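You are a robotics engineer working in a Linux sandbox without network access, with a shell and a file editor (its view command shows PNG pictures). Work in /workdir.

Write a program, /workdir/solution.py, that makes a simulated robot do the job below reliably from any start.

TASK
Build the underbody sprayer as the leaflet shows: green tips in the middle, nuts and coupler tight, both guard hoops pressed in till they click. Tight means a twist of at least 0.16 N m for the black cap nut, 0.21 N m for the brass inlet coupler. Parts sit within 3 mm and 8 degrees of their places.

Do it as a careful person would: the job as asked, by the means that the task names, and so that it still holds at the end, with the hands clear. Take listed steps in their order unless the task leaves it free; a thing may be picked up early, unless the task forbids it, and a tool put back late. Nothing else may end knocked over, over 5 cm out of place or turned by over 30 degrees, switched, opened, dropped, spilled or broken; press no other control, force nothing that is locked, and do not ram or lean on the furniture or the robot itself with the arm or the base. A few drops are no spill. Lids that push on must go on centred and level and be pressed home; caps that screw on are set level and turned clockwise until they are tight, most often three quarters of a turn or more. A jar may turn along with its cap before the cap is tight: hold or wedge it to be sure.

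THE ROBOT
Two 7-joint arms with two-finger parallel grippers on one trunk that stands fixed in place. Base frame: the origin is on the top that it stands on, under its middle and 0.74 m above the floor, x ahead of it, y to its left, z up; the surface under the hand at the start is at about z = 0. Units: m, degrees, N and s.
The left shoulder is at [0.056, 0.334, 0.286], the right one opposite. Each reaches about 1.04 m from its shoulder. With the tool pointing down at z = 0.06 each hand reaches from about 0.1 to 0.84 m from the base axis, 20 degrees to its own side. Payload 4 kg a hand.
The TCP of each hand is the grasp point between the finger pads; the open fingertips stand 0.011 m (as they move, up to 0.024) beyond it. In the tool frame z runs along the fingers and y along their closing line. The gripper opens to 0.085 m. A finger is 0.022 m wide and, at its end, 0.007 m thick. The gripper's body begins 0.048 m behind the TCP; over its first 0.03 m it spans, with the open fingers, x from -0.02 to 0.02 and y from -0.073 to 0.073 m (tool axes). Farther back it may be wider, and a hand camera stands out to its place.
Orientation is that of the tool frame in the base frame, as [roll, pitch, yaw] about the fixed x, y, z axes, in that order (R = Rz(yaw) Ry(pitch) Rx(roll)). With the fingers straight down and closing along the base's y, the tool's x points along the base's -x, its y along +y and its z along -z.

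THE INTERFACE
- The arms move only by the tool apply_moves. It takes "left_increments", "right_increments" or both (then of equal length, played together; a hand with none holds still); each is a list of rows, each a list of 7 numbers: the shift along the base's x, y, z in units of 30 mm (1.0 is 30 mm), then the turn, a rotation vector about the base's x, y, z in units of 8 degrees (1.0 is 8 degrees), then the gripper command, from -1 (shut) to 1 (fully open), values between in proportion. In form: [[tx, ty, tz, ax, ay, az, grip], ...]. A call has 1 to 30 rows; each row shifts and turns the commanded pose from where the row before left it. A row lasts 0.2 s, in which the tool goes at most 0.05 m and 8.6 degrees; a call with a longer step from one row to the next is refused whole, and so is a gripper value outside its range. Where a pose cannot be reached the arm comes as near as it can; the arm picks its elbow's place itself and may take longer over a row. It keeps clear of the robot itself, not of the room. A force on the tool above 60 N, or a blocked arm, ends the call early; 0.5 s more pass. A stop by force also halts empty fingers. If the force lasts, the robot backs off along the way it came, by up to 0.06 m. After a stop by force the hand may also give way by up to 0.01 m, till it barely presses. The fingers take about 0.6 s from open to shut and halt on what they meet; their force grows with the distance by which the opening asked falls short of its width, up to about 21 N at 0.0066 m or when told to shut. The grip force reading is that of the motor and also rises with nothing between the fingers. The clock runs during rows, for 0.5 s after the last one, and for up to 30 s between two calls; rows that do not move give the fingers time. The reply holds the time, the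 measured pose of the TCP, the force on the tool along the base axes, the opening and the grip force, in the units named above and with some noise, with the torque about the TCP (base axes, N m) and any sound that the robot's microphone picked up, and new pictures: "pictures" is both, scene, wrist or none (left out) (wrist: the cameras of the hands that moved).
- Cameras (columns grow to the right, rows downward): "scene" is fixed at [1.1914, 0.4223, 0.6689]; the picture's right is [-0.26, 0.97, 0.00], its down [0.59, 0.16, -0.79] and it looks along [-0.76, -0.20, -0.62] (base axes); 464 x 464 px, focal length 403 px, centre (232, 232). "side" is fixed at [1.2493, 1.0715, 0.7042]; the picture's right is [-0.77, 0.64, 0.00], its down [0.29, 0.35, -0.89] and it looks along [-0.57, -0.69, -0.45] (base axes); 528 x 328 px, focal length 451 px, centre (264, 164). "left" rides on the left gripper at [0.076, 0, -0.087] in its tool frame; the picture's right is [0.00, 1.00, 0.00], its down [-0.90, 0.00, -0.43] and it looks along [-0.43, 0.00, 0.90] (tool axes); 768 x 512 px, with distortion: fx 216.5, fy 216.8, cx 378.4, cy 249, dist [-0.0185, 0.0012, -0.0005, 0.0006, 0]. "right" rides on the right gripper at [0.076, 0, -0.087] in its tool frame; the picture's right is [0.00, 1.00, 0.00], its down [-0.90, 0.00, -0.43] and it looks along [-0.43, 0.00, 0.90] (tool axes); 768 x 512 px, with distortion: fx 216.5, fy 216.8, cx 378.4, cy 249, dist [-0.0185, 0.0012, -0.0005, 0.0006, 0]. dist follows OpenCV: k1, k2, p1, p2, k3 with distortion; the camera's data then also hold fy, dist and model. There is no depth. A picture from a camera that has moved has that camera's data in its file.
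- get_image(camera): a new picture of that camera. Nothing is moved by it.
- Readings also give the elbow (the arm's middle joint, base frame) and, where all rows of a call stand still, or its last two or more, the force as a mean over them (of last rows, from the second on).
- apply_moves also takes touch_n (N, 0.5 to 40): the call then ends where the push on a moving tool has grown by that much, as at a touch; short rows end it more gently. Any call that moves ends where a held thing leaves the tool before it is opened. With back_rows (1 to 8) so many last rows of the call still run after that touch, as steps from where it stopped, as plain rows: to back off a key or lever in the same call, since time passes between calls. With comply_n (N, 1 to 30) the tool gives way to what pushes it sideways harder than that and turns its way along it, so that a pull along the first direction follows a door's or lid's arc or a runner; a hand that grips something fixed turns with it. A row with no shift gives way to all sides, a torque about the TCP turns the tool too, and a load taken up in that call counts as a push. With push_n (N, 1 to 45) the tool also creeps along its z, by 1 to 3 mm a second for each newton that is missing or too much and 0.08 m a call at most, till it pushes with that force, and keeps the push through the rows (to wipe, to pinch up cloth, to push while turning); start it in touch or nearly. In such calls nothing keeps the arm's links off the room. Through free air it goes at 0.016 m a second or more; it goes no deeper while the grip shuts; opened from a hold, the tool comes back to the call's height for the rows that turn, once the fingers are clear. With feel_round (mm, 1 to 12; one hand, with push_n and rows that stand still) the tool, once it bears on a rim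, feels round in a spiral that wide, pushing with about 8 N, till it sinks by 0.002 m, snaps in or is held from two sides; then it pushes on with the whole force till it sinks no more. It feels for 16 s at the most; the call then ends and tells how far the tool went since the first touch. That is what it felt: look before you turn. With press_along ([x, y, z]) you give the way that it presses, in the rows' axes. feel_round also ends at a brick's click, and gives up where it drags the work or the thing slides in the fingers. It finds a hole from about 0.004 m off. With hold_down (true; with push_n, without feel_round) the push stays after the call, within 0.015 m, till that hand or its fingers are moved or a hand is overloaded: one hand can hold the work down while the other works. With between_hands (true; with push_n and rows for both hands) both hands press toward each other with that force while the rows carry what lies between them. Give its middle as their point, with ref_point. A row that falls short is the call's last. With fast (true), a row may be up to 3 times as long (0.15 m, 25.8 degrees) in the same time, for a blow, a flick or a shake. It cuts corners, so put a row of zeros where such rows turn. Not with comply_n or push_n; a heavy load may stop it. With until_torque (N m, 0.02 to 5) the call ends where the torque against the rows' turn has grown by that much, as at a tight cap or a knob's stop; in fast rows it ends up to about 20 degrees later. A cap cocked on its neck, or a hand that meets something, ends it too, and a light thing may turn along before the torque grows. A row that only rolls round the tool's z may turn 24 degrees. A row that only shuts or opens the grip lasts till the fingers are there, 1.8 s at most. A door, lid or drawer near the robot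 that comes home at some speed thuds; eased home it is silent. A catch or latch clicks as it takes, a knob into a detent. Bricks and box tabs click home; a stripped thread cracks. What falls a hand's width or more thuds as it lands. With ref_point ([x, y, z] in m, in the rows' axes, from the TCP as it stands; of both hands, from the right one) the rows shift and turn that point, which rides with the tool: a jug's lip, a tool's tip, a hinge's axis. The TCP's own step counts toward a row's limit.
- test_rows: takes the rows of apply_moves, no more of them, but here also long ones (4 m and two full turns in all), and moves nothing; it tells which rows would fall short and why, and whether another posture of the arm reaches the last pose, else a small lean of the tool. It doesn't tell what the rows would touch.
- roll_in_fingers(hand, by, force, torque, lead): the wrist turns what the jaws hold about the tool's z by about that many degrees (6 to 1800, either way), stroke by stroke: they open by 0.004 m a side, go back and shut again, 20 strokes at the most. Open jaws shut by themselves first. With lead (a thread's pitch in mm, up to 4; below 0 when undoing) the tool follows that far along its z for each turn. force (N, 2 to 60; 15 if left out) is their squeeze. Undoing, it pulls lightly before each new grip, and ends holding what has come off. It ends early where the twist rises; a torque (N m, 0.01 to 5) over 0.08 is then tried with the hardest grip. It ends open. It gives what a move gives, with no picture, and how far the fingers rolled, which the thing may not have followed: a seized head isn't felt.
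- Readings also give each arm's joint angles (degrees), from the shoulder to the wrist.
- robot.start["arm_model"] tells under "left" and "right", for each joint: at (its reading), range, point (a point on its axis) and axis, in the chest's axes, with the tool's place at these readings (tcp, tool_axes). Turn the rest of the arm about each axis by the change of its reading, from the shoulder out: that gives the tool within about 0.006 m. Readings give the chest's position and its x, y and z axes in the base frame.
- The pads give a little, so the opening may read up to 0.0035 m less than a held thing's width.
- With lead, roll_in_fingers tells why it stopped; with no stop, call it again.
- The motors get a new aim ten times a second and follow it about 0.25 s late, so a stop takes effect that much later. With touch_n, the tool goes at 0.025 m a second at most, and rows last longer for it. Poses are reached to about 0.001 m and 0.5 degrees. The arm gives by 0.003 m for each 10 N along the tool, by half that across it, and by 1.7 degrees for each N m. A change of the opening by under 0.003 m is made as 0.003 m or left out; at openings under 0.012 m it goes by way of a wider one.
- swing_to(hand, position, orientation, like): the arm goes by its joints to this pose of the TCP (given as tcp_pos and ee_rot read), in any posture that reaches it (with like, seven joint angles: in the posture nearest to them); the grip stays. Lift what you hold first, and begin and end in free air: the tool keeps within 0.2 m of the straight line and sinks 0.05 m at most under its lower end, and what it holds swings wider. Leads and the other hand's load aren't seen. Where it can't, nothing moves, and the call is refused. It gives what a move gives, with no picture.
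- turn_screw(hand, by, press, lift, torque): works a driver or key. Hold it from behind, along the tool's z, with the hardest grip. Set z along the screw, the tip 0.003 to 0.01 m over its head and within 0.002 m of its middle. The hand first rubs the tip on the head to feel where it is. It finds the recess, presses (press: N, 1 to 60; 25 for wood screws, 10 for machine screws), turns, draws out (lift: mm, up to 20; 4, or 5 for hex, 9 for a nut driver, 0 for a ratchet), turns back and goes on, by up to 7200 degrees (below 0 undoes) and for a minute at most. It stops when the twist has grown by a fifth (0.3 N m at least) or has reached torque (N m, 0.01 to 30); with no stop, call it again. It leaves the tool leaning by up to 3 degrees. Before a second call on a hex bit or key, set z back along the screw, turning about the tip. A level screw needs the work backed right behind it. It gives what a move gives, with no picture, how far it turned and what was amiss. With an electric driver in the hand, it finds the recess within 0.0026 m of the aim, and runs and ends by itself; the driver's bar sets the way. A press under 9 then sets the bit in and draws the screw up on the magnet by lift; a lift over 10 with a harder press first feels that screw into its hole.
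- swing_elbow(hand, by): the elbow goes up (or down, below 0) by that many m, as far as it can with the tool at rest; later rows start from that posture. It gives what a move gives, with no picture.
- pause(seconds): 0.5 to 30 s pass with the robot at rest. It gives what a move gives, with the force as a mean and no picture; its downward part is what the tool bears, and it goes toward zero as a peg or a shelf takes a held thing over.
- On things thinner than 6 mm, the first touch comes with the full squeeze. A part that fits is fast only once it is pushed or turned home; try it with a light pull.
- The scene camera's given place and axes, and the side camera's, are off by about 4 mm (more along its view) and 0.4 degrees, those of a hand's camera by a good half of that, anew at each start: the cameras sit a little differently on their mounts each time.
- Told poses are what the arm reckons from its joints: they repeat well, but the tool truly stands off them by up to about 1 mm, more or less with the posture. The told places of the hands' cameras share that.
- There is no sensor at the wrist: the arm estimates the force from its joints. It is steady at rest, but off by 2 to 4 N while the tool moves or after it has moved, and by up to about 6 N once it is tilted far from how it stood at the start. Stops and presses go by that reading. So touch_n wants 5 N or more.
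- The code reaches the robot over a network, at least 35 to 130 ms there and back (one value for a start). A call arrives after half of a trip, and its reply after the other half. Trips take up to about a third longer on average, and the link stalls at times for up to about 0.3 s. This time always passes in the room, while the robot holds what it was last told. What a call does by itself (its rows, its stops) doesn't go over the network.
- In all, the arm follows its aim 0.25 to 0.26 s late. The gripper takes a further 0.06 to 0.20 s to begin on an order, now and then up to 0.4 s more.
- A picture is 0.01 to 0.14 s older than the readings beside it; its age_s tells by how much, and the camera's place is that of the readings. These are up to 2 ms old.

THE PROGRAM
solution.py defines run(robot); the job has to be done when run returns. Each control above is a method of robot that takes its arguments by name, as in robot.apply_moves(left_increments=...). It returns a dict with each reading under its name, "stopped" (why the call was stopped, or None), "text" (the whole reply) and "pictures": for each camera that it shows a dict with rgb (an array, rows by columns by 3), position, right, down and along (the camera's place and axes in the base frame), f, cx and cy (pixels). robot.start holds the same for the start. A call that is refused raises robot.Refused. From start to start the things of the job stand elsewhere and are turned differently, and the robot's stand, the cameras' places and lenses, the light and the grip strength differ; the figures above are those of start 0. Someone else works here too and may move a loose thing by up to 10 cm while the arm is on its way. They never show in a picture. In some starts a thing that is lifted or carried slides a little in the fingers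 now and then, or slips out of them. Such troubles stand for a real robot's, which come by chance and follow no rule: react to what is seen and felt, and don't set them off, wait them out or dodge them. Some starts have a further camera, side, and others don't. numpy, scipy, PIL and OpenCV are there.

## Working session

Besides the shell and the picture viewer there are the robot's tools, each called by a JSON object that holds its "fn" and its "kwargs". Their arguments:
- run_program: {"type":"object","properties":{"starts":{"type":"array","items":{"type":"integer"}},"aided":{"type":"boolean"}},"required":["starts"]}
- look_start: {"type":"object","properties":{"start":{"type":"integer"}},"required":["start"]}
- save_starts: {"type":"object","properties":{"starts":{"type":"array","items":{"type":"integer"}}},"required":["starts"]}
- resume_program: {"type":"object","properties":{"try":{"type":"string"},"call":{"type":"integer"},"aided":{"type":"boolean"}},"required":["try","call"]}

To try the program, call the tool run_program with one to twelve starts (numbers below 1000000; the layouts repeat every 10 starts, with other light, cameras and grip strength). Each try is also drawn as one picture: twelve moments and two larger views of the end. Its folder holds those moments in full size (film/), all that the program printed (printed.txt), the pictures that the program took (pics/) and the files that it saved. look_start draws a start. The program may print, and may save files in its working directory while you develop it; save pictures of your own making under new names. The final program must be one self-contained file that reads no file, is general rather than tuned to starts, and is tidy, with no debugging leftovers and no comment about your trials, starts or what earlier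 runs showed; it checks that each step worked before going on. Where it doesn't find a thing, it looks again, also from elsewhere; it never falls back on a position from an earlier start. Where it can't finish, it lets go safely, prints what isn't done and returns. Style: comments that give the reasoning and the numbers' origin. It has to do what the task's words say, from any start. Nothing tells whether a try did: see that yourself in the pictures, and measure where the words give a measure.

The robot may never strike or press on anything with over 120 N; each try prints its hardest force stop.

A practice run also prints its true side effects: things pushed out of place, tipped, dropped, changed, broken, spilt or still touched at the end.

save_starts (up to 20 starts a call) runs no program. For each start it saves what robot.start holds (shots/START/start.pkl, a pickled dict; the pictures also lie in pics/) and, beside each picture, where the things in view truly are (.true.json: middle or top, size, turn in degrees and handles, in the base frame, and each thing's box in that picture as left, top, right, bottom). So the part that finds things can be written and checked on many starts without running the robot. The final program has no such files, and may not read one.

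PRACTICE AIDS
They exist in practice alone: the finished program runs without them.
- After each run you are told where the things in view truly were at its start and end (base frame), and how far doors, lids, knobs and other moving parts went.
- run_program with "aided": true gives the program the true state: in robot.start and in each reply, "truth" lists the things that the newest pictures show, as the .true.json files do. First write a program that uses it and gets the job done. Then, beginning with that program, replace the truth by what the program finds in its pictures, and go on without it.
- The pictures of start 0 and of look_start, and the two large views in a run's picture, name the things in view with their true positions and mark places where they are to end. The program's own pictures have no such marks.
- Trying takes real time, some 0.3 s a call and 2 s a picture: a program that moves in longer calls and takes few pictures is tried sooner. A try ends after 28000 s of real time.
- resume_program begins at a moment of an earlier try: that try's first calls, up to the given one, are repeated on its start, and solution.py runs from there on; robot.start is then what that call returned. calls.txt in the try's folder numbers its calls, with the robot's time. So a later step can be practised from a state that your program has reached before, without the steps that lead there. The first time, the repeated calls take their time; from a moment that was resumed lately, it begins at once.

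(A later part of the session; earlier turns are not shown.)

```bash
cd /workdir && ls && ls runs && wc -l src/* dev/* && cat mk.sh && cat dev/hook.py dev/short.py dev/lib.py
```

```text
__pycache__
dev
mk.sh
pics
runs
shots
solution.py
src
start0
truth_list.py
v
002_start6
003_start0
004_start0
005_start0
006_start20
006_start21
006_start22
006_start23
006_start24
006_start25
006_start26
006_start27
006_start28
006_start29
007_start0
008_start0
009_start0
009_start6
    66 src/0_head.py
   163 src/1_arm.py
   114 src/2_view.py
   153 src/3_fixtures.py
   217 src/4_parts.py
   162 src/5_bench.py
   181 src/6_plan.py
   338 src/7_job.py
    30 dev/a_arm_old.py
    72 dev/ba.py
    26 dev/col.py
    23 dev/e1.py
    19 dev/e2.py
    38 dev/e3.py
    27 dev/e4.py
    18 dev/e5.py
    57 dev/e6.py
    58 dev/fitbar.py
    48 dev/geo.py
    66 dev/hook.py
     1 dev/lg.sh
    19 dev/lib.py
    19 dev/lie.py
    14 dev/mont.py
    10 dev/mv.py
     6 dev/short.py
     8 dev/t1.py
    23 dev/t2.py
    19 dev/t3.py
    21 dev/t_plan.py
    66 dev/xlib.py
  2082 total
#!/bin/bash
# mk.sh [extra files]: builds solution.py; with "final" without the hooks
cd /workdir
if [ "$1" = final ]; then cat src/[0-9]_*.py > solution.py; else cat src/[0-9]_*.py dev/hook.py "$@" > solution.py; fi
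python3 -m py_compile solution.py && wc -l solution.py


# ======== development hooks
import pickle as _pk, time as _time, traceback as _tb
np.set_printoptions(precision=4, suppress=True, linewidth=250)
_log = open('log.txt', 'w'); _S = {'n': 0, 't': 0, 'calls': 0}
_print = print
def L(*a):
    _log.write('%6.1f ' % _S['t'] + ' '.join(str(b) for b in a) + '\n'); _log.flush()
def print(*a):
    L('PRINT', *a); _print('%.0f s:' % _S['t'], *a)
def _mm(p): return ' '.join('%.1f' % v for v in np.asarray(p) * ([1000] * 3 + [1] * 3)[:len(p)])
def _part(p): return '%s [%s] yaw %.0f tilt %.0f score %.2f' % (p.kind.name, _mm(p.middle), wrap(p.yaw), p.tilt, p.score)
def _grasp(g): return 'None' if not g else '%s pose [%s] open %.1f cost %.1f' % (_part(g.part), _mm(g.pose), g.opening * 1000, g.cost) + (' -> %s tool %s' % (_part(g.goal), make_pose(np.zeros(3), g.axes)[3:].round()) if g.goal else '')
class _Robot:
    def __init__(s, r): s.r = r; s.start = r.start; s.Refused = r.Refused
    def __getattr__(s, name):
        f = getattr(s.r, name)
        def call(**kw):
            _S['calls'] += 1
            r = f(**kw)
            if name == 'get_image':
                _S['truth'] = r.get('truth'); return r
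            _S['t'] = r['time_s']; e = r['left_ee_rot']
            rows = kw.get('left_increments', [])
            extra = [l for l in r['text'].split('\n') if not l.startswith(('left', 'right', 'chest', 'time_s', 'truth', 'stopped', 'pictures')) and l.strip()]
            L('  #%d' % _S['calls'], name[:5], len(rows), {k: v for k, v in kw.items() if 'incr' not in k} or '', 'p [%s]' % _mm([*r['left_tcp_pos'], e[2], -e[1], wrap(e[0] - 180)]), 'F', r['left_ft_force'], 'Mz', r['left_moment'][2], 'w %.1f' % (r['left_grip_width'] * 1000), 'J', [round(j) for j in r['left_joint angles']], 'ez %.2f' % r['left_elbow'][2], ('STOP ' + r['stopped'][:110]) if r['stopped'] else '', ' | '.join(x[:160] for x in extra if not (r['stopped'] and r['stopped'][:30] in x)))
            return r
        return call
def _wrap(owner, name, after=None, before=None):
    g = globals(); f = getattr(owner, name) if owner else g[name]
    def w(*a, **k):
        if before: before(*a, **k)
        r = f(*a, **k)
        if after: after(r, *a, **k)
        return r
    setattr(owner, name, w) if owner else g.__setitem__(name, w)
def _saveview(v, job):
    d = dict(v.picture); d.update(pose=job.arm.pose, width=job.arm.width, mount=job.mount, truth=_S.get('truth'), inside=job.inside if job.held else None, held=job.held.part.kind.name if job.held else None, bar=job.bench.bar, tray=job.bench.tray)
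    d['rgb'] = cv2.imencode('.png', d['rgb'])[1]
    _pk.dump(d, open('v%03d.pkl' % _S['n'], 'wb')); L('VIEW', _S['n']); _S['n'] += 1
    if job.held and job.held.part.upright and job.bench.top is not None:
        p = replace(job.held.part, middle=job.arm.pose[:3] + rot(*job.arm.pose[3:]) @ job.inside, yaw=job.held.part.yaw + job.arm.pose[3] - job.held.pose[3])
        _, f = _fit(p, [Patch(v, p.kind, p.middle, job.bench.top)], p.at(0)[2])
        L('INHAND', p.kind.name, 'shift', _mm((f.middle - p.middle) @ rot(job.arm.pose[3])), 'score %.2f' % f.score, 'inside', _mm(job.inside))
_fit = fit_part
_wrap(Job, 'view', _saveview)
_wrap(Job, 'survey', lambda r, j, *a: [L('SURVEY bar', j.bench.bar, 'tray', j.bench.tray, 'leaflet', j.bench.leaflet, 'mount', j.mount)] + [L('   ', _part(p)) for p in j.bench.loose])
_wrap(Job, 'take', before=lambda j, g, s: L('TAKE', _grasp(g), 'for', s.spot))
_wrap(Job, 'replan', lambda r, *a: L('REPLAN', _grasp(r)))
_wrap(Job, 'put', lambda r, j, s: L('DONE', s.kind.name, s.spot), lambda j, s: L('PUT', s.kind.name, s.spot))
_wrap(Job, 'insert', lambda r, j, s, *a: L('INSERTED base z %.1f' % (r.at(0)[2] * 1000)))
_wrap(Job, 'tighten', lambda r, j, c, t, z: L('TIGHTEN %.2f zero %.2f' % (r, z)))
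_wrap(Job, 'set_down', before=lambda j, g, a: L('SETDOWN', _part(g)))
_wrap(Bench, 'locate', lambda r, b, s, v: L('LOCATE', _part(r), 'off bar model', _mm(r.middle - b.mounted(s).middle)))
_wrap(Bench, 'see_mounted', lambda r, b, s, v: L('SEEN', _part(r)))
_wrap(None, 'fit_edges', lambda r, v, e, *a, **k: L('edges', len(e), r[0], 'share %.2f' % r[2]))
_wrap(None, 'identify', lambda r, s, v, *a: len(v) == 2 and L('identify', _part(r)))
_run = run
def run(robot):
    t0 = _time.time()
    try:
        _run(_Robot(robot))
    except Exception:
        L(_tb.format_exc()); _print(_tb.format_exc()[-700:])
    _print('wall %.0f s, sim %.0f s, %d pictures' % (_time.time() - t0, _S['t'], _S['n']))
def _short(self):
    self.arm.get_ready()
    st, tips, caps, hoops = self.bench.steps
    small = [NUT, COUPLER, RED, BLUE, GREEN, YELLOW]
    return self.do_step(st[3:], small, True) and self.do_step(tips[3:], small, False) and self.do_step(caps[3:], small, False) and self.do_step(hoops, [HOOP], True)
Job.build = _short
import sys,glob,pickle,time
sys.path[:0]=['dev','.']
import numpy as np
np.set_printoptions(precision=3,suppress=True,linewidth=200)
from geo import tile,dots
_src=''.join(open(f).read() for f in sorted(glob.glob('src/[0-9]_*.py')))
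open('/tmp/_all.py','w').write(_src)
exec(compile(_src,'/tmp/_all.py','exec'))
def pics(run,pat='m*'): return [pickle.load(open(f,'rb')) for f in sorted(glob.glob(f'{run}/{pat}.pkl'))]
def grey3(m): return np.dstack([np.clip(m*255,0,255).astype(np.uint8)]*3)
def truths(P):
    T={}
    for p in P:
        for t in p['truth'] or []: T[(t['name'],tuple(t['centre']))]=t
    return list(T.values())

def old_view(p,m,w=.085):
    C=np.array([p['right'],p['down'],p['along']]).T; T=np.array([[0,1,0],[-.9026,0,-.4305],[-.4305,0,.9026]]).T
    R=Rotation.from_matrix(C@T.T).as_matrix(); return View(p,m,make_pose(p['position']-R@CAMERA,R),w)
```

```bash
cd /workdir && cat src/0_head.py src/1_arm.py src/2_view.py
```

```text
"""Builds the underbody sprayer: strainers, tips, nuts and coupler, guard hoops.

The left arm does all of it and sees through its hand camera. Every part is looked at from
straight above just before it is taken, every seat just before and after it is filled.
Lengths are in metres and angles in degrees; tables of sizes are in millimetres.
"""
from dataclasses import dataclass, replace
from functools import lru_cache
from itertools import product

import cv2
import numpy as np
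from scipy.ndimage import map_coordinates
from scipy.optimize import least_squares
from scipy.spatial.transform import Rotation

MM = 0.001
UP = np.array([0.0, 0.0, 1.0])


class Trouble(Exception):
    """A step did not work; the message says how."""


def wrap(angle):
    return (angle + 180) % 360 - 180


def heading(yaw):
    return np.array([np.cos(np.radians(yaw)), np.sin(np.radians(yaw)), 0.0])


def azimuth(vector):
    return np.degrees(np.arctan2(vector[1], vector[0]))


def unit(vector):
    return vector / np.linalg.norm(vector)


def apart(a, b):
    """Distance as seen from above."""
    return np.hypot(a[0] - b[0], a[1] - b[1])


def ramp(value, zero, one):
    return np.clip((value - zero) / (one - zero), 0, 1)


def placed(points, place):
    """Points of a thing that stands on the table at place = (x, y, yaw)."""
    ahead, left = heading(place[2]), heading(place[2] + 90)
    return np.asarray(points, float) @ np.array([ahead, left, UP]) + [place[0], place[1], 0]


def circle(axis=UP, count=24):
    """Unit vectors all round an axis."""
    a = unit(np.cross(axis, [0.6, 0.8, 0] if abs(axis[2]) > 0.7 else UP))
    turn = np.linspace(0, 2 * np.pi, count, endpoint=False)[:, None]
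    return np.cos(turn) * a + np.sin(turn) * np.cross(axis, a)


def rot(yaw, tilt=0.0, roll=0.0):
    """Tool axes. Yaw points to the camera's side; with tilt > 0 the fingers lean that way."""
    return Rotation.from_euler('xyz', [180 + roll, -tilt, yaw], degrees=True).as_matrix()



# ---------------------------------------------------------------- the arm
# A pose is (x, y, z, yaw, tilt, roll) of the TCP; see rot().

SHOULDER = np.array([0.062, 0.335, 0.286])     # this and the links' lengths: from the arm's model
UPPER_ARM, FOREARM, HAND = 0.421, 0.314, 0.3095
NEAREST, FARTHEST = 0.26, 0.715                # shoulder to wrist, short of the elbow's stops
CAMERA = np.array([0.076, 0.0, -0.087])
OPEN = 0.085


def make_pose(position, axes):
    roll, pitch, yaw = Rotation.from_matrix(axes).as_euler('xyz', degrees=True)
    return np.r_[position, yaw, -pitch, wrap(roll - 180)]


def raised(pose, by):
    return pose + np.r_[by * UP, 0, 0, 0]


def bearing(point):
    return azimuth(point[:3] - SHOULDER)


def wrist_and_elbow(pose):
    """The two joints' places, with the elbow as high as it goes."""
    wrist = pose[:3] - HAND * rot(*pose[3:])[:, 2]
    span, way = np.linalg.norm(wrist - SHOULDER), unit(wrist - SHOULDER)
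    along = (UPPER_ARM ** 2 - FOREARM ** 2 + span ** 2) / (2 * span)
    out = np.sqrt(max(UPPER_ARM ** 2 - along ** 2, 0))
    return wrist, SHOULDER + along * way + out * unit(UP - way * way[2])


def reachable(pose):
    """Keeps some 10 degrees from the stops of the wrist's bend, and 50 from those of its roll."""
    wrist, elbow = wrist_and_elbow(pose)
    bend = np.degrees(np.arccos(np.clip(unit(wrist - elbow) @ rot(*pose[3:])[:, 2], -1, 1)))
    return (NEAREST <= np.linalg.norm(wrist - SHOULDER) <= FARTHEST and 12 < bend < 108
            and apart(wrist, SHOULDER) > 0.11
            and abs(pose[3] - bearing(wrist)) <= 122 and abs(pose[3]) < 172)


def within_reach(pose):
    """The pose, drawn in if it is too far and raised if it is too near the shoulder."""
    pose = pose.copy()
    span = wrist_and_elbow(pose)[0] - SHOULDER
    level = np.hypot(span[0], span[1])
    if np.linalg.norm(span) > FARTHEST + 0.01:
        pose[:2] -= span[:2] * (1 - np.sqrt((FARTHEST + 0.01) ** 2 - span[2] ** 2) / level)
    elif np.linalg.norm(span) < NEAREST:
        pose[2] += np.sqrt(NEAREST ** 2 - level ** 2) - span[2]
    return pose


def finger_reach(opening):
    """How far the fingertips stand beyond the TCP; they swing on links of 57 mm."""
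    return 0.024 - 0.057 * (1 - np.sqrt(1 - ((opening / 2 - 0.005) / 0.057) ** 2))


@lru_cache
def hand_balls(opening, width):
    """The hand as balls (x, y, z, radius) in the tool's frame, while it shuts down to `width`."""
    half, tip = opening / 2 / MM, finger_reach(width) / MM
    balls = [(x, side * y, tip - back, 0) for side in (-1, 1) for back in (0, 6, 14, 24)
             for y in np.linspace(width / 2 / MM, half + 7 + back / 6, 4)
             for x in (-11, -5.5, 0, 5.5, 11)]
    balls += [(0, side * (half + y), z, radius) for side in (-1, 1)
              for y, z, radius in ((6, -10, 12), (12, -26, 15), (14, -44, 17), (10, -66, 22))]
    balls += [(0, y, -72, 26) for y in (-20, 0, 20)]
    balls += [(0, 0, z, 46) for z in range(-110, -320, -40)]
    balls += [(76, y, -97, 27) for y in (-8, 8)] + [(62, y, -165, 30) for y in (-25, 25)]
    return np.array(balls) * MM


class Arm:
    """The left arm."""

    def __init__(self, robot):
        self.robot, self.reply, self.opening = robot, robot.start, OPEN

    @property
    def pose(self):
        roll, pitch, yaw = self.reply['left_ee_rot']
        return np.r_[self.reply['left_tcp_pos'], yaw, -pitch, wrap(roll - 180)]

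    @property
    def width(self):
        return self.reply['left_grip_width']

    @property
    def push(self):
        return self.reply['left_ft_force'][2]

    @property
    def twist(self):
        return self.reply['left_moment'][2]

    @property
    def clicked(self):
        heard = [line for line in self.reply['text'].splitlines() if line.startswith('heard')]
        return any(sound in line for line in heard for sound in ('snap', 'click'))

    def get_ready(self):
        """Lifts both hands over the leaflet, parks the right one and takes a roomy posture."""
        rows = {f'{hand}_increments': [[0, 0, (0.4 - self.reply[f'{hand}_tcp_pos'][2]) / 0.18,
                                        0, 0, 0, 1]] * 6 for hand in ('left', 'right')}
        self.robot.apply_moves(**rows)
        self.robot.swing_to(hand='right', position=[0.32, -0.234, 0.396],
                            orientation=[180, 0, 155], like=[20, -5, 0, 95, 0, 90, 135])
        self.unwind()

    def unwind(self):
        """Elbow up, camera outward, and every joint far from its stops."""
        self.reply = self.robot.swing_to(hand='left', position=[0.35, 0.22, 0.33],
                                         orientation=[180, 0, 0], like=[20, 2, 0, 102, 0, 76, -20])

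    def play(self, steps, **options):
        """Runs steps of (shift, rotation vector); returns why they were stopped, or None."""
        grip = 2 * self.opening / OPEN - 1
        rows = [np.r_[step[:3] / 0.03, step[3:] / 8, grip].tolist() for step in np.array(steps)]
        for first in range(0, len(rows), 30):
            self.reply = self.robot.apply_moves(left_increments=rows[first:first + 30], **options)
            if self.reply['stopped']:
                break
        return self.reply['stopped']

    def follow(self, poses, **options):
        """Goes through the poses, one to a row."""
        turning = lambda a, b: Rotation.from_matrix(rot(*b[3:]) @ rot(*a[3:]).T)
        return self.play([np.r_[(b - a)[:3], turning(a, b).as_rotvec(degrees=True)]
                          for a, b in zip([self.pose, *poses], poses)], **options)

    def move(self, *goals, step=0.045, rest=0, **options):
        """Goes straight from pose to pose, with a still row at each corner."""
        poses = []
        for start, goal in zip((self.pose, *goals), goals):
            count = max(np.linalg.norm((goal - start)[:3]) / step,
                        np.linalg.norm((goal - start)[3:]) / 7.5)
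            poses += [*np.linspace(start, goal, int(count) + 2)[1:], goal]
        return self.follow(poses[:-1] + [goals[-1]] * rest, **options)

    def go(self, *goals, **options):
        """A move through free air, which has to arrive."""
        stopped = self.move(*goals, **options)
        error = self.pose - goals[-1]
        if stopped or np.linalg.norm(error[:3]) > 0.008 or np.linalg.norm(error[3:]) > 4:
            raise Trouble(f'the arm did not arrive ({stopped or "out of reach"})')

    def settle(self, goal):
        """A long move ends up to 1.5 mm off; short ones take that out."""
        for _ in range(4):
            error = self.pose - goal
            if apart(self.pose, goal) < 0.3 * MM and abs(error[2]) < MM and max(abs(error[4:])) < 0.5:
                return
            self.go(goal)

    def grip(self, opening):
        self.opening = opening
        return self.play([np.zeros(6)])

    def picture(self):
        return self.robot.get_image(camera='left')['pictures']['left']

# ---------------------------------------------------------------- pictures

WOOD = np.array([0.16, -0.28])   # log(red/green), log(blue/green) of the top under neutral light


class View:
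    """One picture of the hand camera, with its geometry and its colour masks."""

    def __init__(self, picture, mount, pose, opening):
        self.picture, self.masks = picture, {}
        axes = np.array([picture['right'], picture['down'], picture['along']]).T
        self.told_axes = Rotation.from_matrix(axes).as_matrix()
        self.aim(mount)

        # The gripper hides the foot of the picture, all but the gap between its fingers.
        self.free = np.pad(np.ones(np.subtract(picture['rgb'].shape[:2], 6), np.uint8), 3)
        self.free[352:, 150:610] = 0
        half, tip = opening / 2, finger_reach(opening) + MM
        for side in -1, 1:
            finger = [(x, side * (half + y), tip - back) for x, y, back
                      in product((-0.0115, 0.0115), (-0.0005, 0.009), (0, 0.04))]
            pixels = self.project(pose[:3] + np.array(finger) @ rot(*pose[3:]).T)
            links = [(380 + side * x, row) for x, row in ((215, 335), (390, 440), (390, 512), (90, 512))]
            corners = np.vstack([pixels, links]).round().astype(np.int32)
            cv2.fillConvexPoly(self.free, cv2.convexHull(corners), 0)

        # The wooden top fills much of every picture, so it sets white balance and exposure.
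        rgb = cv2.GaussianBlur(picture['rgb'].astype(np.float32), (0, 0), 0.6)
        red, green, blue = cv2.split(rgb + 8)
        u, v = np.log(red / green), np.log(blue / green)
        wood = (abs(u - 0.25) < 0.19) & (abs(v + 0.45) < 0.27) & (green > 80) & (red < 255)
        if wood.sum() < 3000:
            wood = np.ones_like(wood)
        self.u = u - np.median(u[wood]) + WOOD[0]
        self.v = v - np.median(v[wood]) + WOOD[1]
        self.light = (red + green + blue) / (3 * np.median(green[wood]))

    def aim(self, mount, shift=np.zeros(3)):
        """Corrects the told place by the mount's error (mm and mrad, in the camera's axes)."""
        self.axes = self.told_axes @ Rotation.from_rotvec(mount[3:] / 1000).as_matrix()
        self.eye = self.picture['position'] + self.told_axes @ mount[:3] * MM + shift

    def project(self, points):
        lens = self.picture
        k1, k2, p1, p2, k3 = lens['dist']
        local = (points - self.eye) @ self.axes
        depth = np.maximum(local[..., 2], 0.001)
        x, y = local[..., 0] / depth, local[..., 1] / depth
        r2 = np.minimum(x * x + y * y, 6)
        bend = 1 + r2 * (k1 + r2 * (k2 + r2 * k3))
        column = x * bend + 2 * p1 * x * y + p2 * (r2 + 2 * x * x)
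        row = y * bend + 2 * p2 * x * y + p1 * (r2 + 2 * y * y)
        return np.stack([lens['f'] * column + lens['cx'], lens['fy'] * row + lens['cy']], -1)

    def sample(self, image, pixels):
        return map_coordinates(image, [pixels[..., 1], pixels[..., 0]], order=1, output=float)

    def sees(self, points):
        return self.sample(self.free, self.project(points)) > 0.99

    def mask(self, colour):
        """How far each pixel has the colour, 0 to 1; each ramp lies between it and the wood."""
        if colour not in self.masks:
            u, v, light = self.u, self.v, self.light
            grey = lambda: ramp(np.hypot(u, v), 0.24, 0.12)
            golden = lambda: ramp(-v - 1.2 * u, 0.16, 0.42) * ramp(u, -0.25, -0.1)
            rules = {
                'blue': lambda: ramp(v, 0.08, 0.36),
                'red': lambda: ramp(u + 0.8 * v, 0.15, 0.55),
                'green': lambda: ramp(np.minimum(-u, -2 * v), 0.08, 0.45),
                'yellow': golden,
                'brass': lambda: ramp(-v - 1.2 * u, 0.14, 0.3) * ramp(u, -0.25, -0.1),
                'orange': lambda: ramp(u, 0.22, 0.42) * ramp(-v, 0.2, 0.35) * ramp(light, 0.35, 0.5),
                'black': self.blackness,
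                'grey': lambda: grey() * ramp(light, 0.4, 0.6),
                'wood': lambda: (ramp(np.hypot(u - WOOD[0], (v - WOOD[1]) * 0.7), 0.13, 0.09)
                                 * ramp(light, 0.4, 0.55)),
                'light': lambda: light,
            }
            self.masks[colour] = rules[colour]().astype(np.float32)
        return self.masks[colour]

    def blackness(self):
        """A nut's top shines half as bright as the tray round it, but unlike wood has no hue."""
        around = cv2.morphologyEx(self.light, cv2.MORPH_CLOSE, np.ones((101, 101), np.uint8))
        light = self.light / np.clip(around, 0.75, 1.3)
        return np.maximum(ramp(light, 0.75, 0.6) * ramp(np.hypot(self.u, self.v), 0.24, 0.14),
                          ramp(light, 0.45, 0.3))


# Maps of the table have square cells and cover what the arm can reach.
CELL = 0.003
MAP_X, MAP_Y = np.arange(-0.2, 1.0, CELL), np.arange(-0.4, 0.6, CELL)
MAP = np.stack(np.meshgrid(MAP_X, MAP_Y, indexing='ij'), -1)


def read_map(level, points):
    cells = [(points[..., 0] - MAP_X[0]) / CELL, (points[..., 1] - MAP_Y[0]) / CELL]
    return map_coordinates(level, np.reshape(cells, (2, -1)), order=1,
                           output=float).reshape(points.shape[:-1])


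def level_map(views, colour, height):
    """The views' masks laid on one level: only things at that height coincide in all of them."""
    points = np.dstack([MAP, np.full(MAP.shape[:2], height)])
    total, weights = 0, 1e-6
    for view in views:
        pixels = view.project(points).astype(np.float32)
        weight = (cv2.remap(view.free, pixels, None, cv2.INTER_NEAREST)
                  / ((points - view.eye) ** 2).sum(-1) ** 2)   # near views count more
        total = total + weight * cv2.remap(view.mask(colour), pixels, None, cv2.INTER_LINEAR)
        weights = weights + weight
    return (total / weights).astype(np.float32)
```

```bash
cd /workdir && cat src/3_fixtures.py src/4_parts.py
```

```text
# ---------------------------------------------------------------- bar, tray, leaflet and table

# Each has its own frame on the table; the sizes are measured in the hand camera's pictures.
PORTS = [(-132, -12), (-46, -12), (46, -12), (132, -12), (0, 46)]   # the last is the inlet
PORT_TOP, BORE, SOCKET_TOP, FOOT_X, SOCKET_Y = 78, 7.95, 44, 178, 45
SOCKETS = [(x, y) for x in (-FOOT_X, FOOT_X) for y in (-SOCKET_Y, SOCKET_Y)]
TRAY_HALF, TRAY_FLOOR, RIM_TOP = (90, 135), 4, 12   # inside the rim
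STRAINER_RINGS = [(58, y) for y in (-104, -52, 0, 52, 104)]
TIP_RINGS = [(2, y) for y in (-52, 0, 52, 104)]


def ring_edge(x, y, z, radius):
    """An edge is a list of rows: point, normal toward its bright side, 1 if a wall is below."""
    normals = circle(count=20)
    return np.c_[(radius * normals + [x, y, z]) * MM, normals, np.zeros(20)]


def box_edge(half, z, wall):
    rows = []
    for axis, sign in (0, 1), (0, -1), (1, 1), (1, -1):
        normal, side = sign * np.eye(3)[axis], np.eye(3)[1 - axis]
        for along in np.linspace(-0.85, 0.85, int(half[1 - axis] / 6) + 4) * half[1 - axis]:
            rows.append([*(normal * half[axis] + side * along + z * UP) * MM, *normal, wall])
    return np.array(rows)


def round_box(half, count=5):
    steps = np.linspace(-0.8, 0.8, count)
    return ([(sign * half[0], t * half[1]) for sign in (-1, 1) for t in steps]
            + [(t * half[0], sign * half[1]) for sign in (-1, 1) for t in steps])


# Patterns list colour, height, weight and points; edges serve for the fine fit.
BAR_PATTERN = [
    ('black', 30, 1, [(x, y) for x in (-FOOT_X, FOOT_X) for y in (-58, -40, 12, 35, 58)]),
    ('grey', 50, 1, [(x, -12) for x in (-105, -75, -15, 15, 75, 105)] + [(0, 10), (0, 22)] * 2),
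    ('brass', 70, 0.3, PORTS),
    ('wood', 0, 1, [(x, y) for x in (-120, -70, 70, 120) for y in (-55, 35)] + [(0, -55)] * 3),
]
FOOT_EDGES = np.vstack([ring_edge(0, y, SOCKET_TOP - 0.7, 5.85) for y in (-SOCKET_Y, SOCKET_Y)]
                       + [box_edge((12.8, 65.7), 30, 1)])
BAR_EDGES = np.vstack([ring_edge(x, y, PORT_TOP, BORE) for x, y in PORTS]
                      + [FOOT_EDGES + x * MM * np.eye(7)[0] for x in (-FOOT_X, FOOT_X)])
TRAY_PATTERN = [('wood', 0, 1, round_box((100, 145))), ('wood', 0, -1, round_box((88, 133))),
                ('grey', 4, 0.5, round_box((30, 110)))]
TRAY_EDGES = np.vstack([box_edge(TRAY_HALF, RIM_TOP, 0)]
                       + [ring_edge(x, y, 15.6, 7.75) for x, y in STRAINER_RINGS]
                       + [ring_edge(x, y, 11.3, 4.3) for x, y in TIP_RINGS])
# The leaflet's frame is at the middle of its front edge; it leans back by half of its height.
LEAFLET_HALF, LEAFLET_TOP = 213, 270
LEAFLET_PATTERN = [
    ('grey', 0, 1, [(x, 9) for x in range(-200, 201, 50)]),
    ('grey', 100, 0.5, [(x, 50) for x in range(-200, 201, 50)]),
    ('wood', 0, 1, [(x, -9) for x in range(-200, 201, 50)] + [(-224, 6), (224, 6)] * 2),
]


def matches(views, pattern, yaws):
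    """Maps of how well a pattern agrees with the pictures at each cell, and at which yaw."""
    border = 80
    maps = [np.pad(weight * level_map(views, colour, height * MM), border)
            for colour, height, weight, _ in pattern]
    maps = [cv2.GaussianBlur(level, (0, 0), 1) for level in maps]
    best, best_yaw = np.full(MAP.shape[:2], -np.inf), np.zeros(MAP.shape[:2])
    for yaw in yaws:
        total = np.zeros(MAP.shape[:2], np.float32)
        for level, (*_, points) in zip(maps, pattern):
            shifts = placed(np.pad(points, ((0, 0), (0, 1))) * MM, (0, 0, yaw))[:, :2]
            for i, j in np.round(shifts / CELL).astype(int) + border:
                total += level[i:i + len(MAP_X), j:j + len(MAP_Y)]
        best_yaw[total > best] = yaw
        best = np.maximum(best, total)
    return best / sum(max(weight, 0) * len(points) for _, _, weight, points in pattern), best_yaw


def search(views, pattern):
    """The place (x, y, yaw) where a pattern agrees best."""
    score, yaw = matches(views, pattern, range(-180, 180, 2))
    cell = np.unravel_index(score.argmax(), score.shape)
    return np.r_[MAP[cell], yaw[cell]]


def trace(view, edges, place, reach):
    """Looks for the steepest rise in brightness within `reach` pixels across each edge point."""
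    points, normals = placed(edges[:, :3], place), placed(edges[:, 3:6], (0, 0, place[2]))
    pixels = view.project(points)
    across = (view.project(points + np.cross(UP, normals) * 1e-4) - pixels)[:, ::-1] * [1, -1]
    across *= np.sign(((view.project(points + normals * 1e-4) - pixels) * across).sum(1))[:, None]
    across /= np.linalg.norm(across, axis=1)[:, None] + 1e-12
    rays = points - view.eye
    distance = np.linalg.norm(rays, axis=1)
    usable = (view.sees(points) & (distance < 0.42) & (rays[:, 2] < -0.55 * distance)
              & ((edges[:, 6] == 0) | ((rays * normals).sum(1) > 0.1 * distance)))
    steps = np.arange(-reach - 1, reach + 1.1, 0.25)
    line = view.sample(view.light, pixels[:, None] + steps[:, None] * across[:, None])
    rise = line[:, 4:] - line[:, :-4]
    near_peak = np.clip(rise.argmax(1), 2, rise.shape[1] - 3)[:, None] + np.arange(-2, 3)
    weight = np.maximum(np.take_along_axis(rise, near_peak, 1), 0) ** 2 + 1e-12
    offset = (weight * steps[2:-2][near_peak]).sum(1) / weight.sum(1)
    found = usable & (rise.max(1) > 0.045)
    return edges[found, :3], (pixels + offset[:, None] * across)[found], across[found], usable.sum()


def fit_edges(views, edges, place, calibrate=False, reaches=(6, 4, 2.5, 1.5)):
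    """Refines a place, and with `calibrate` the camera's mount as well.

    Returns the place, the mount and the share of the edges that lie where they should.
    """
    def misfit(values):
        errors = []
        for index, (view, (points, pixels, across, _)) in enumerate(zip(views, traces)):
            if calibrate:
                view.aim(values[3:9], values[9 + 3 * index:12 + 3 * index] * MM)
            seen = view.project(placed(points, values[:3] * scale))
            errors.append(((seen - pixels) * across).sum(1) / 0.5)
        # What is known beforehand holds the rest: the mount is off by about 2.5 mm and 4 mrad,
        # each told pose by 0.4 mm.
        return np.concatenate(errors + [(values - first) / spread])

    scale = np.array([MM, MM, 1])
    spread = np.array([30, 30, 10] + ([2.5] * 3 + [4] * 3 + [0.4] * 3 * len(views)) * calibrate)
    values = first = np.r_[place / scale, np.zeros(len(spread) - 3)]
    for reach in reaches:
        traces = [trace(view, edges, values[:3] * scale, reach) for view in views]
        values = least_squares(misfit, values, loss='soft_l1', max_nfev=12, x_scale='jac').x
    close = (abs(misfit(values)[:-len(values)]) < 1.2).sum()
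    return values[:3] * scale, values[3:9], close / max(sum(t[3] for t in traces), 1)


def find_tray(views):
    """Only the rings tell the tray's two long sides apart, so both ways round are fitted."""
    place = search(views, TRAY_PATTERN)
    fits = [fit_edges(views, TRAY_EDGES, place + [0, 0, turn]) for turn in (0, 180)]
    place, _, share = max(fits, key=lambda fit: fit[2])
    return place, share


def find_top(views):
    """A map of the table's top, and one of how far the bare wood reaches round each cell."""
    wood = (level_map(views, 'wood', 0) > 0.4).astype(np.uint8)
    wood = cv2.morphologyEx(wood, cv2.MORPH_OPEN, np.ones((3, 3), np.uint8))
    _, labels, stats, _ = cv2.connectedComponentsWithStats(wood)
    wood &= stats[labels, cv2.CC_STAT_AREA] > 500
    top = np.zeros_like(wood)
    cv2.fillConvexPoly(top, cv2.convexHull(cv2.findNonZero(wood)), 1)
    return top, cv2.distanceTransform(wood, cv2.DIST_L2, 5) * CELL


def in_tray(points, tray, margin=0.0):
    local = (points[..., :2] - tray[:2]) @ np.array([heading(tray[2]), heading(tray[2] + 90)]).T[:2]
    return (abs(local) < np.array(TRAY_HALF) * MM + margin).all(-1)


# ---------------------------------------------------------------- the loose parts

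class Kind:
    """A sort of part. Its shape is a list of cone pieces: end, end, radius, radius, is it steel.

    The part's own z runs from its base to its top as it sits on the bar, and `middle` is the
    height of the middle of its coloured pieces. `rests` are the tilts at which it can lie still.
    """

    def __init__(self, family, colour, pieces, middle, rests):
        self.family, self.colour, self.rests, self.middle = family, colour, rests, middle * MM
        self.name = f'{colour} {family}'
        self.ends = np.array([[a, b] for a, b, *_ in pieces]) * MM
        self.radii = np.array([piece[2:4] for piece in pieces]) * MM
        self.steel = [piece[4] for piece in pieces]
        self.rims = np.array([np.vstack([end + radius * circle(unit(ends[1] - ends[0]))
                                         for end, radius in zip(ends, radii)])
                              for ends, radii in zip(self.ends, self.radii)])
        self.size = np.linalg.norm(self.rims - self.middle * UP, axis=-1).max()


def turned(*steps):
    return [(s0 * UP, s1 * UP, r0, r1, steel) for s0, s1, r0, r1, steel in steps]


def hoop_pieces():
    """A rod of 10 mm, bent twice; the legs stand 90 mm apart along the hoop's y."""
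    bend = [(0, 27 + 18 * np.cos(a), 75 + 18 * np.sin(a)) for a in np.radians([0, 30, 60, 90])]
    half = np.array([(0, 45, 0)] + bend)
    path = np.vstack([half, half[::-1] * [1, -1, 1]])
    return [(a, b, 5, 5, False) for a, b in zip(path, path[1:])]


STRAINER = turned((0, 24, 6.75, 6.75, True), (24, 31, 9.3, 9.3, False))
TIP = turned((0, 6, 3.25, 3.25, False), (6, 8.5, 9.3, 9.3, False),
             (8.5, 20, 6.25, 6.25, False), (20, 22, 6.25, 4.5, False))
RED, BLUE = (Kind('strainer', colour, STRAINER, 27.5, (0, 83, 180)) for colour in ('red', 'blue'))
GREEN, YELLOW = (Kind('tip', colour, TIP, 11, (0, 45, 105, 180)) for colour in ('green', 'yellow'))
NUT = Kind('nut', 'black', turned((0, 25, 16, 16, False)), 12.5, (0, 90))
COUPLER = Kind('coupler', 'brass', turned((0, 25, 16, 16, False), (25, 38, 7, 7, True),
                                          (38, 52, 5.5, 5.5, True)), 12.5, (0, 90))
HOOP = Kind('hoop', 'orange', hoop_pieces(), 70, (0,))
HOOP_PATTERN = [('orange', 97, 1, [(0, y) for y in (-26, -13, 0, 13, 26)]),
                ('orange', 75, 1, [(0, -45), (0, 45)]), ('orange', 45, 1, [(0, -45), (0, 45)])]


@dataclass(eq=False)
class Part:
    """A part in the room; its top leans by `tilt` toward `yaw`."""
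    kind: Kind
    middle: np.ndarray
    yaw: float = 0.0
    tilt: float = 0.0
    score: float = 0.0

    @property
    def frame(self):
        ahead = heading(self.yaw)
        cos, sin = np.cos(np.radians(self.tilt)), np.sin(np.radians(self.tilt))
        return np.array([cos * ahead - sin * UP, np.cross(UP, ahead), sin * ahead + cos * UP])

    @property
    def upright(self):
        return self.tilt == 0

    def carry(self, points):
        return (points - self.kind.middle * UP) @ self.frame + self.middle

    def at(self, height):
        return self.carry(height * UP)

    def resting(self, floor):
        lowest = self.carry(self.kind.rims)[..., 2].min()
        return replace(self, middle=self.middle + (floor - lowest) * UP)

    def rods(self):
        ends = self.carry(self.kind.ends).reshape(-1, 6)
        return np.c_[ends, self.kind.radii.max(1)]


class Patch:
    """What a view shows round a point, laid on the level through that point."""
    FINE = 4   # outlines are drawn this much finer than the cells, to place them between pixels

    def __init__(self, view, kind, centre, top):
        self.eye, self.centre = view.eye, centre
        self.cell = max(0.0008, kind.size / 55)
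        self.count = int((1.25 * kind.size + 0.012) / self.cell) * 2 + 1
        steps = (np.arange(self.count) - self.count // 2) * self.cell
        points = centre + np.stack([*np.meshgrid(steps, steps), np.zeros((self.count,) * 2)], -1)
        pixels = view.project(points)
        self.known = view.sample(view.free, pixels)
        if kind is NUT:   # the floor beyond the table's edge is as dark as a nut
            behind = self.eye + (points - self.eye) * self.eye[2] / (self.eye[2] - centre[2])
            self.known *= read_map(top, behind) > 0.99
        colour = view.sample(view.mask(kind.colour), pixels)

        # Steel has no colour of its own; it only differs from what it lies on.
        looks = np.stack([view.sample(layer, pixels) for layer in (view.u, view.v, view.light)], -1)
        ground = np.median(looks[self.known >= np.median(self.known)], 0)
        steel = ramp(np.linalg.norm((looks - ground) * [1.5, 1.5, 1], axis=-1), 0.12, 0.3)
        steel *= ramp(np.hypot(looks[..., 0], looks[..., 1]), 0.4, 0.25) * (1 - colour)
        self.seen = np.dstack([colour, steel])

    def draw(self, part):
        rays = part.carry(part.kind.rims) - self.eye
        flat = self.eye + rays * (self.centre[2] - self.eye[2]) / np.minimum(rays[..., 2:], -MM)
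        cells = (flat - self.centre)[..., :2] / self.cell + self.count / 2
        corners = np.clip((cells * self.FINE - 0.5) * 16, -1e6, 1e6).round().astype(np.int32)
        canvas = np.zeros((self.count * self.FINE,) * 2 + (2,), np.uint8)
        for i in np.argsort(-np.linalg.norm(rays.mean(1), axis=1)):
            paint = (0, 255) if part.kind.steel[i] else (255, 0)
            cv2.fillConvexPoly(canvas, cv2.convexHull(corners[i]), paint, shift=4)
        return cv2.resize(canvas, (self.count,) * 2, interpolation=cv2.INTER_AREA) / 255

    def misfit(self, part):
        return ((self.draw(part) - self.seen) * self.known[..., None] * [1, 0.6]).ravel()

    def overlap(self, part):
        """The areas of 'both' and 'either' for drawn and seen colour, up to 4 mm round the part."""
        drawn, seen = self.draw(part)[..., 0], self.seen[..., 0]
        near = self.known * cv2.dilate(drawn, np.ones((2 * round(0.004 / self.cell) + 1,) * 2))
        return (np.minimum(drawn, seen) * near).sum(), (np.maximum(drawn, seen) * near).sum()


def agreement(part, patches):
    both, either = np.sum([patch.overlap(part) for patch in patches], 0)
    return both / (either + 10)


def fit_part(part, patches, floor):
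    """Moves a part till its outline fits best; returns the remaining misfit and the part.

    A lying part may be propped on a ring or a rim, so its tilt and height are free as well.
    """
    def shifted(by):
        x, y, yaw, tilt, lift = np.pad(by, (0, 5 - len(by)))
        moved = replace(part, middle=part.middle + [x * MM, y * MM, 0],
                        yaw=part.yaw + yaw * turn, tilt=part.tilt + tilt * turn)
        return moved.resting(floor + lift * MM)

    def misfit(by):
        return np.concatenate([patch.misfit(shifted(by)) for patch in patches] + [stiff * by])

    turn = np.degrees(MM / part.kind.size)   # a step moves the outline by about a millimetre
    free = 5 if 10 < part.tilt < 170 else 3 if part.kind is HOOP else 2
    stiff = np.array([0, 0, 0, 0.7, 1.5])[:free]
    by, errors = np.zeros(free), misfit(np.zeros(free))
    for probe in 2, 2, 1, 1, 0.5, 0.5, 0.3:
        slopes = np.array([misfit(by + probe * way) - misfit(by - probe * way)
                           for way in np.eye(free)]) / (2 * probe)
        step = -np.linalg.solve(slopes @ slopes.T + 0.1 * np.eye(free), slopes @ errors)
        # Where outlines barely overlap the step comes out short, so longer ones are tried too.
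        tries = [(by + length * step, misfit(by + length * step)) for length in (0.5, 1, 2, 4)]
        by, errors = min(tries + [(by, errors)], key=lambda pair: pair[1] @ pair[1])
    found = shifted(by)
    found.score = agreement(found, patches)
    return errors @ errors, found


def best_views(views, point, count):
    """The nearest views that have the point well in the picture."""
    around = point + 0.015 * circle(count=6)
    clear = [view for view in views if view.sees(around).all()]
    return sorted(clear, key=lambda view: np.linalg.norm(view.eye - point))[:count]


def identify(seen, views, top, floor):
    """Tries all the ways in which a part could rest so as to show its colour where it was seen."""
    kind, point = seen.kind, seen.middle
    patches = [Patch(view, kind, point, top) for view in views]
    ray = point - views[0].eye
    fits = []
    for tilt in kind.rests:
        guesses = []
        for yaw in seen.yaw + np.arange(0, 360, 30 if 0 < tilt < 180 else 360):
            guess = Part(kind, point, yaw, tilt).resting(floor)
            guess.middle = point + ray * (guess.middle[2] - point[2]) / ray[2]
            guesses.append((sum((patch.misfit(guess) ** 2).sum() for patch in patches), guess))
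        for _, guess in sorted(guesses, key=lambda pair: pair[0])[:2]:
            misfit, part = fit_part(guess, patches, floor)
            if part.tilt in (0, 180):
                fits.append((misfit, part))
            elif 20 < part.tilt < 160:
                fits.append((1.1 * misfit, part))   # lying has more ways to fit by chance
    return min(fits, key=lambda pair: pair[0])[1]


def sightings(kind, views, top):
    """Guesses for parts where the views agree on their colour, the clearest first."""
    if kind is HOOP:
        maps = [(*matches(views, HOOP_PATTERN, range(0, 180, 4)), 0.074)]
    else:
        blur = 2.5 if kind in (NUT, COUPLER) else 1.2
        maps = [(cv2.GaussianBlur(level_map(views, kind.colour, z), (0, 0), blur), 0 * top, z)
                for z in ((0.03, 0.01) if kind.family == 'strainer' else (0.016,))]
    found = []
    for level, yaws, z in maps:
        peaks = (level == cv2.dilate(level, np.ones((7, 7)))) & (level > 0.35) & (top > 0)
        found += [Part(kind, np.r_[xy, z], float(yaw), 0, value)
                  for xy, yaw, value in zip(MAP[peaks], yaws[peaks], level[peaks])]
    return sorted(found, key=lambda part: -part.score)


def gap(points, rods):
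    """For each point its distance to the nearest rod (rows of end, end and radius)."""
    starts, spans = rods[:, :3], rods[:, 3:6] - rods[:, :3]
    lengths = np.linalg.norm(spans, axis=1)
    ways = spans / lengths[:, None]
    along = points @ ways.T - (starts * ways).sum(1)
    square = (points ** 2).sum(1)[:, None] - 2 * points @ starts.T + (starts ** 2).sum(1)
    beside = np.sqrt(np.maximum(square - along ** 2, 0)) - rods[:, 6]
    beyond = np.maximum(-along, along - lengths)
    return np.where((beside > 0) & (beyond > 0), np.hypot(beside, beyond),
                    np.maximum(beside, beyond)).min(1)
```

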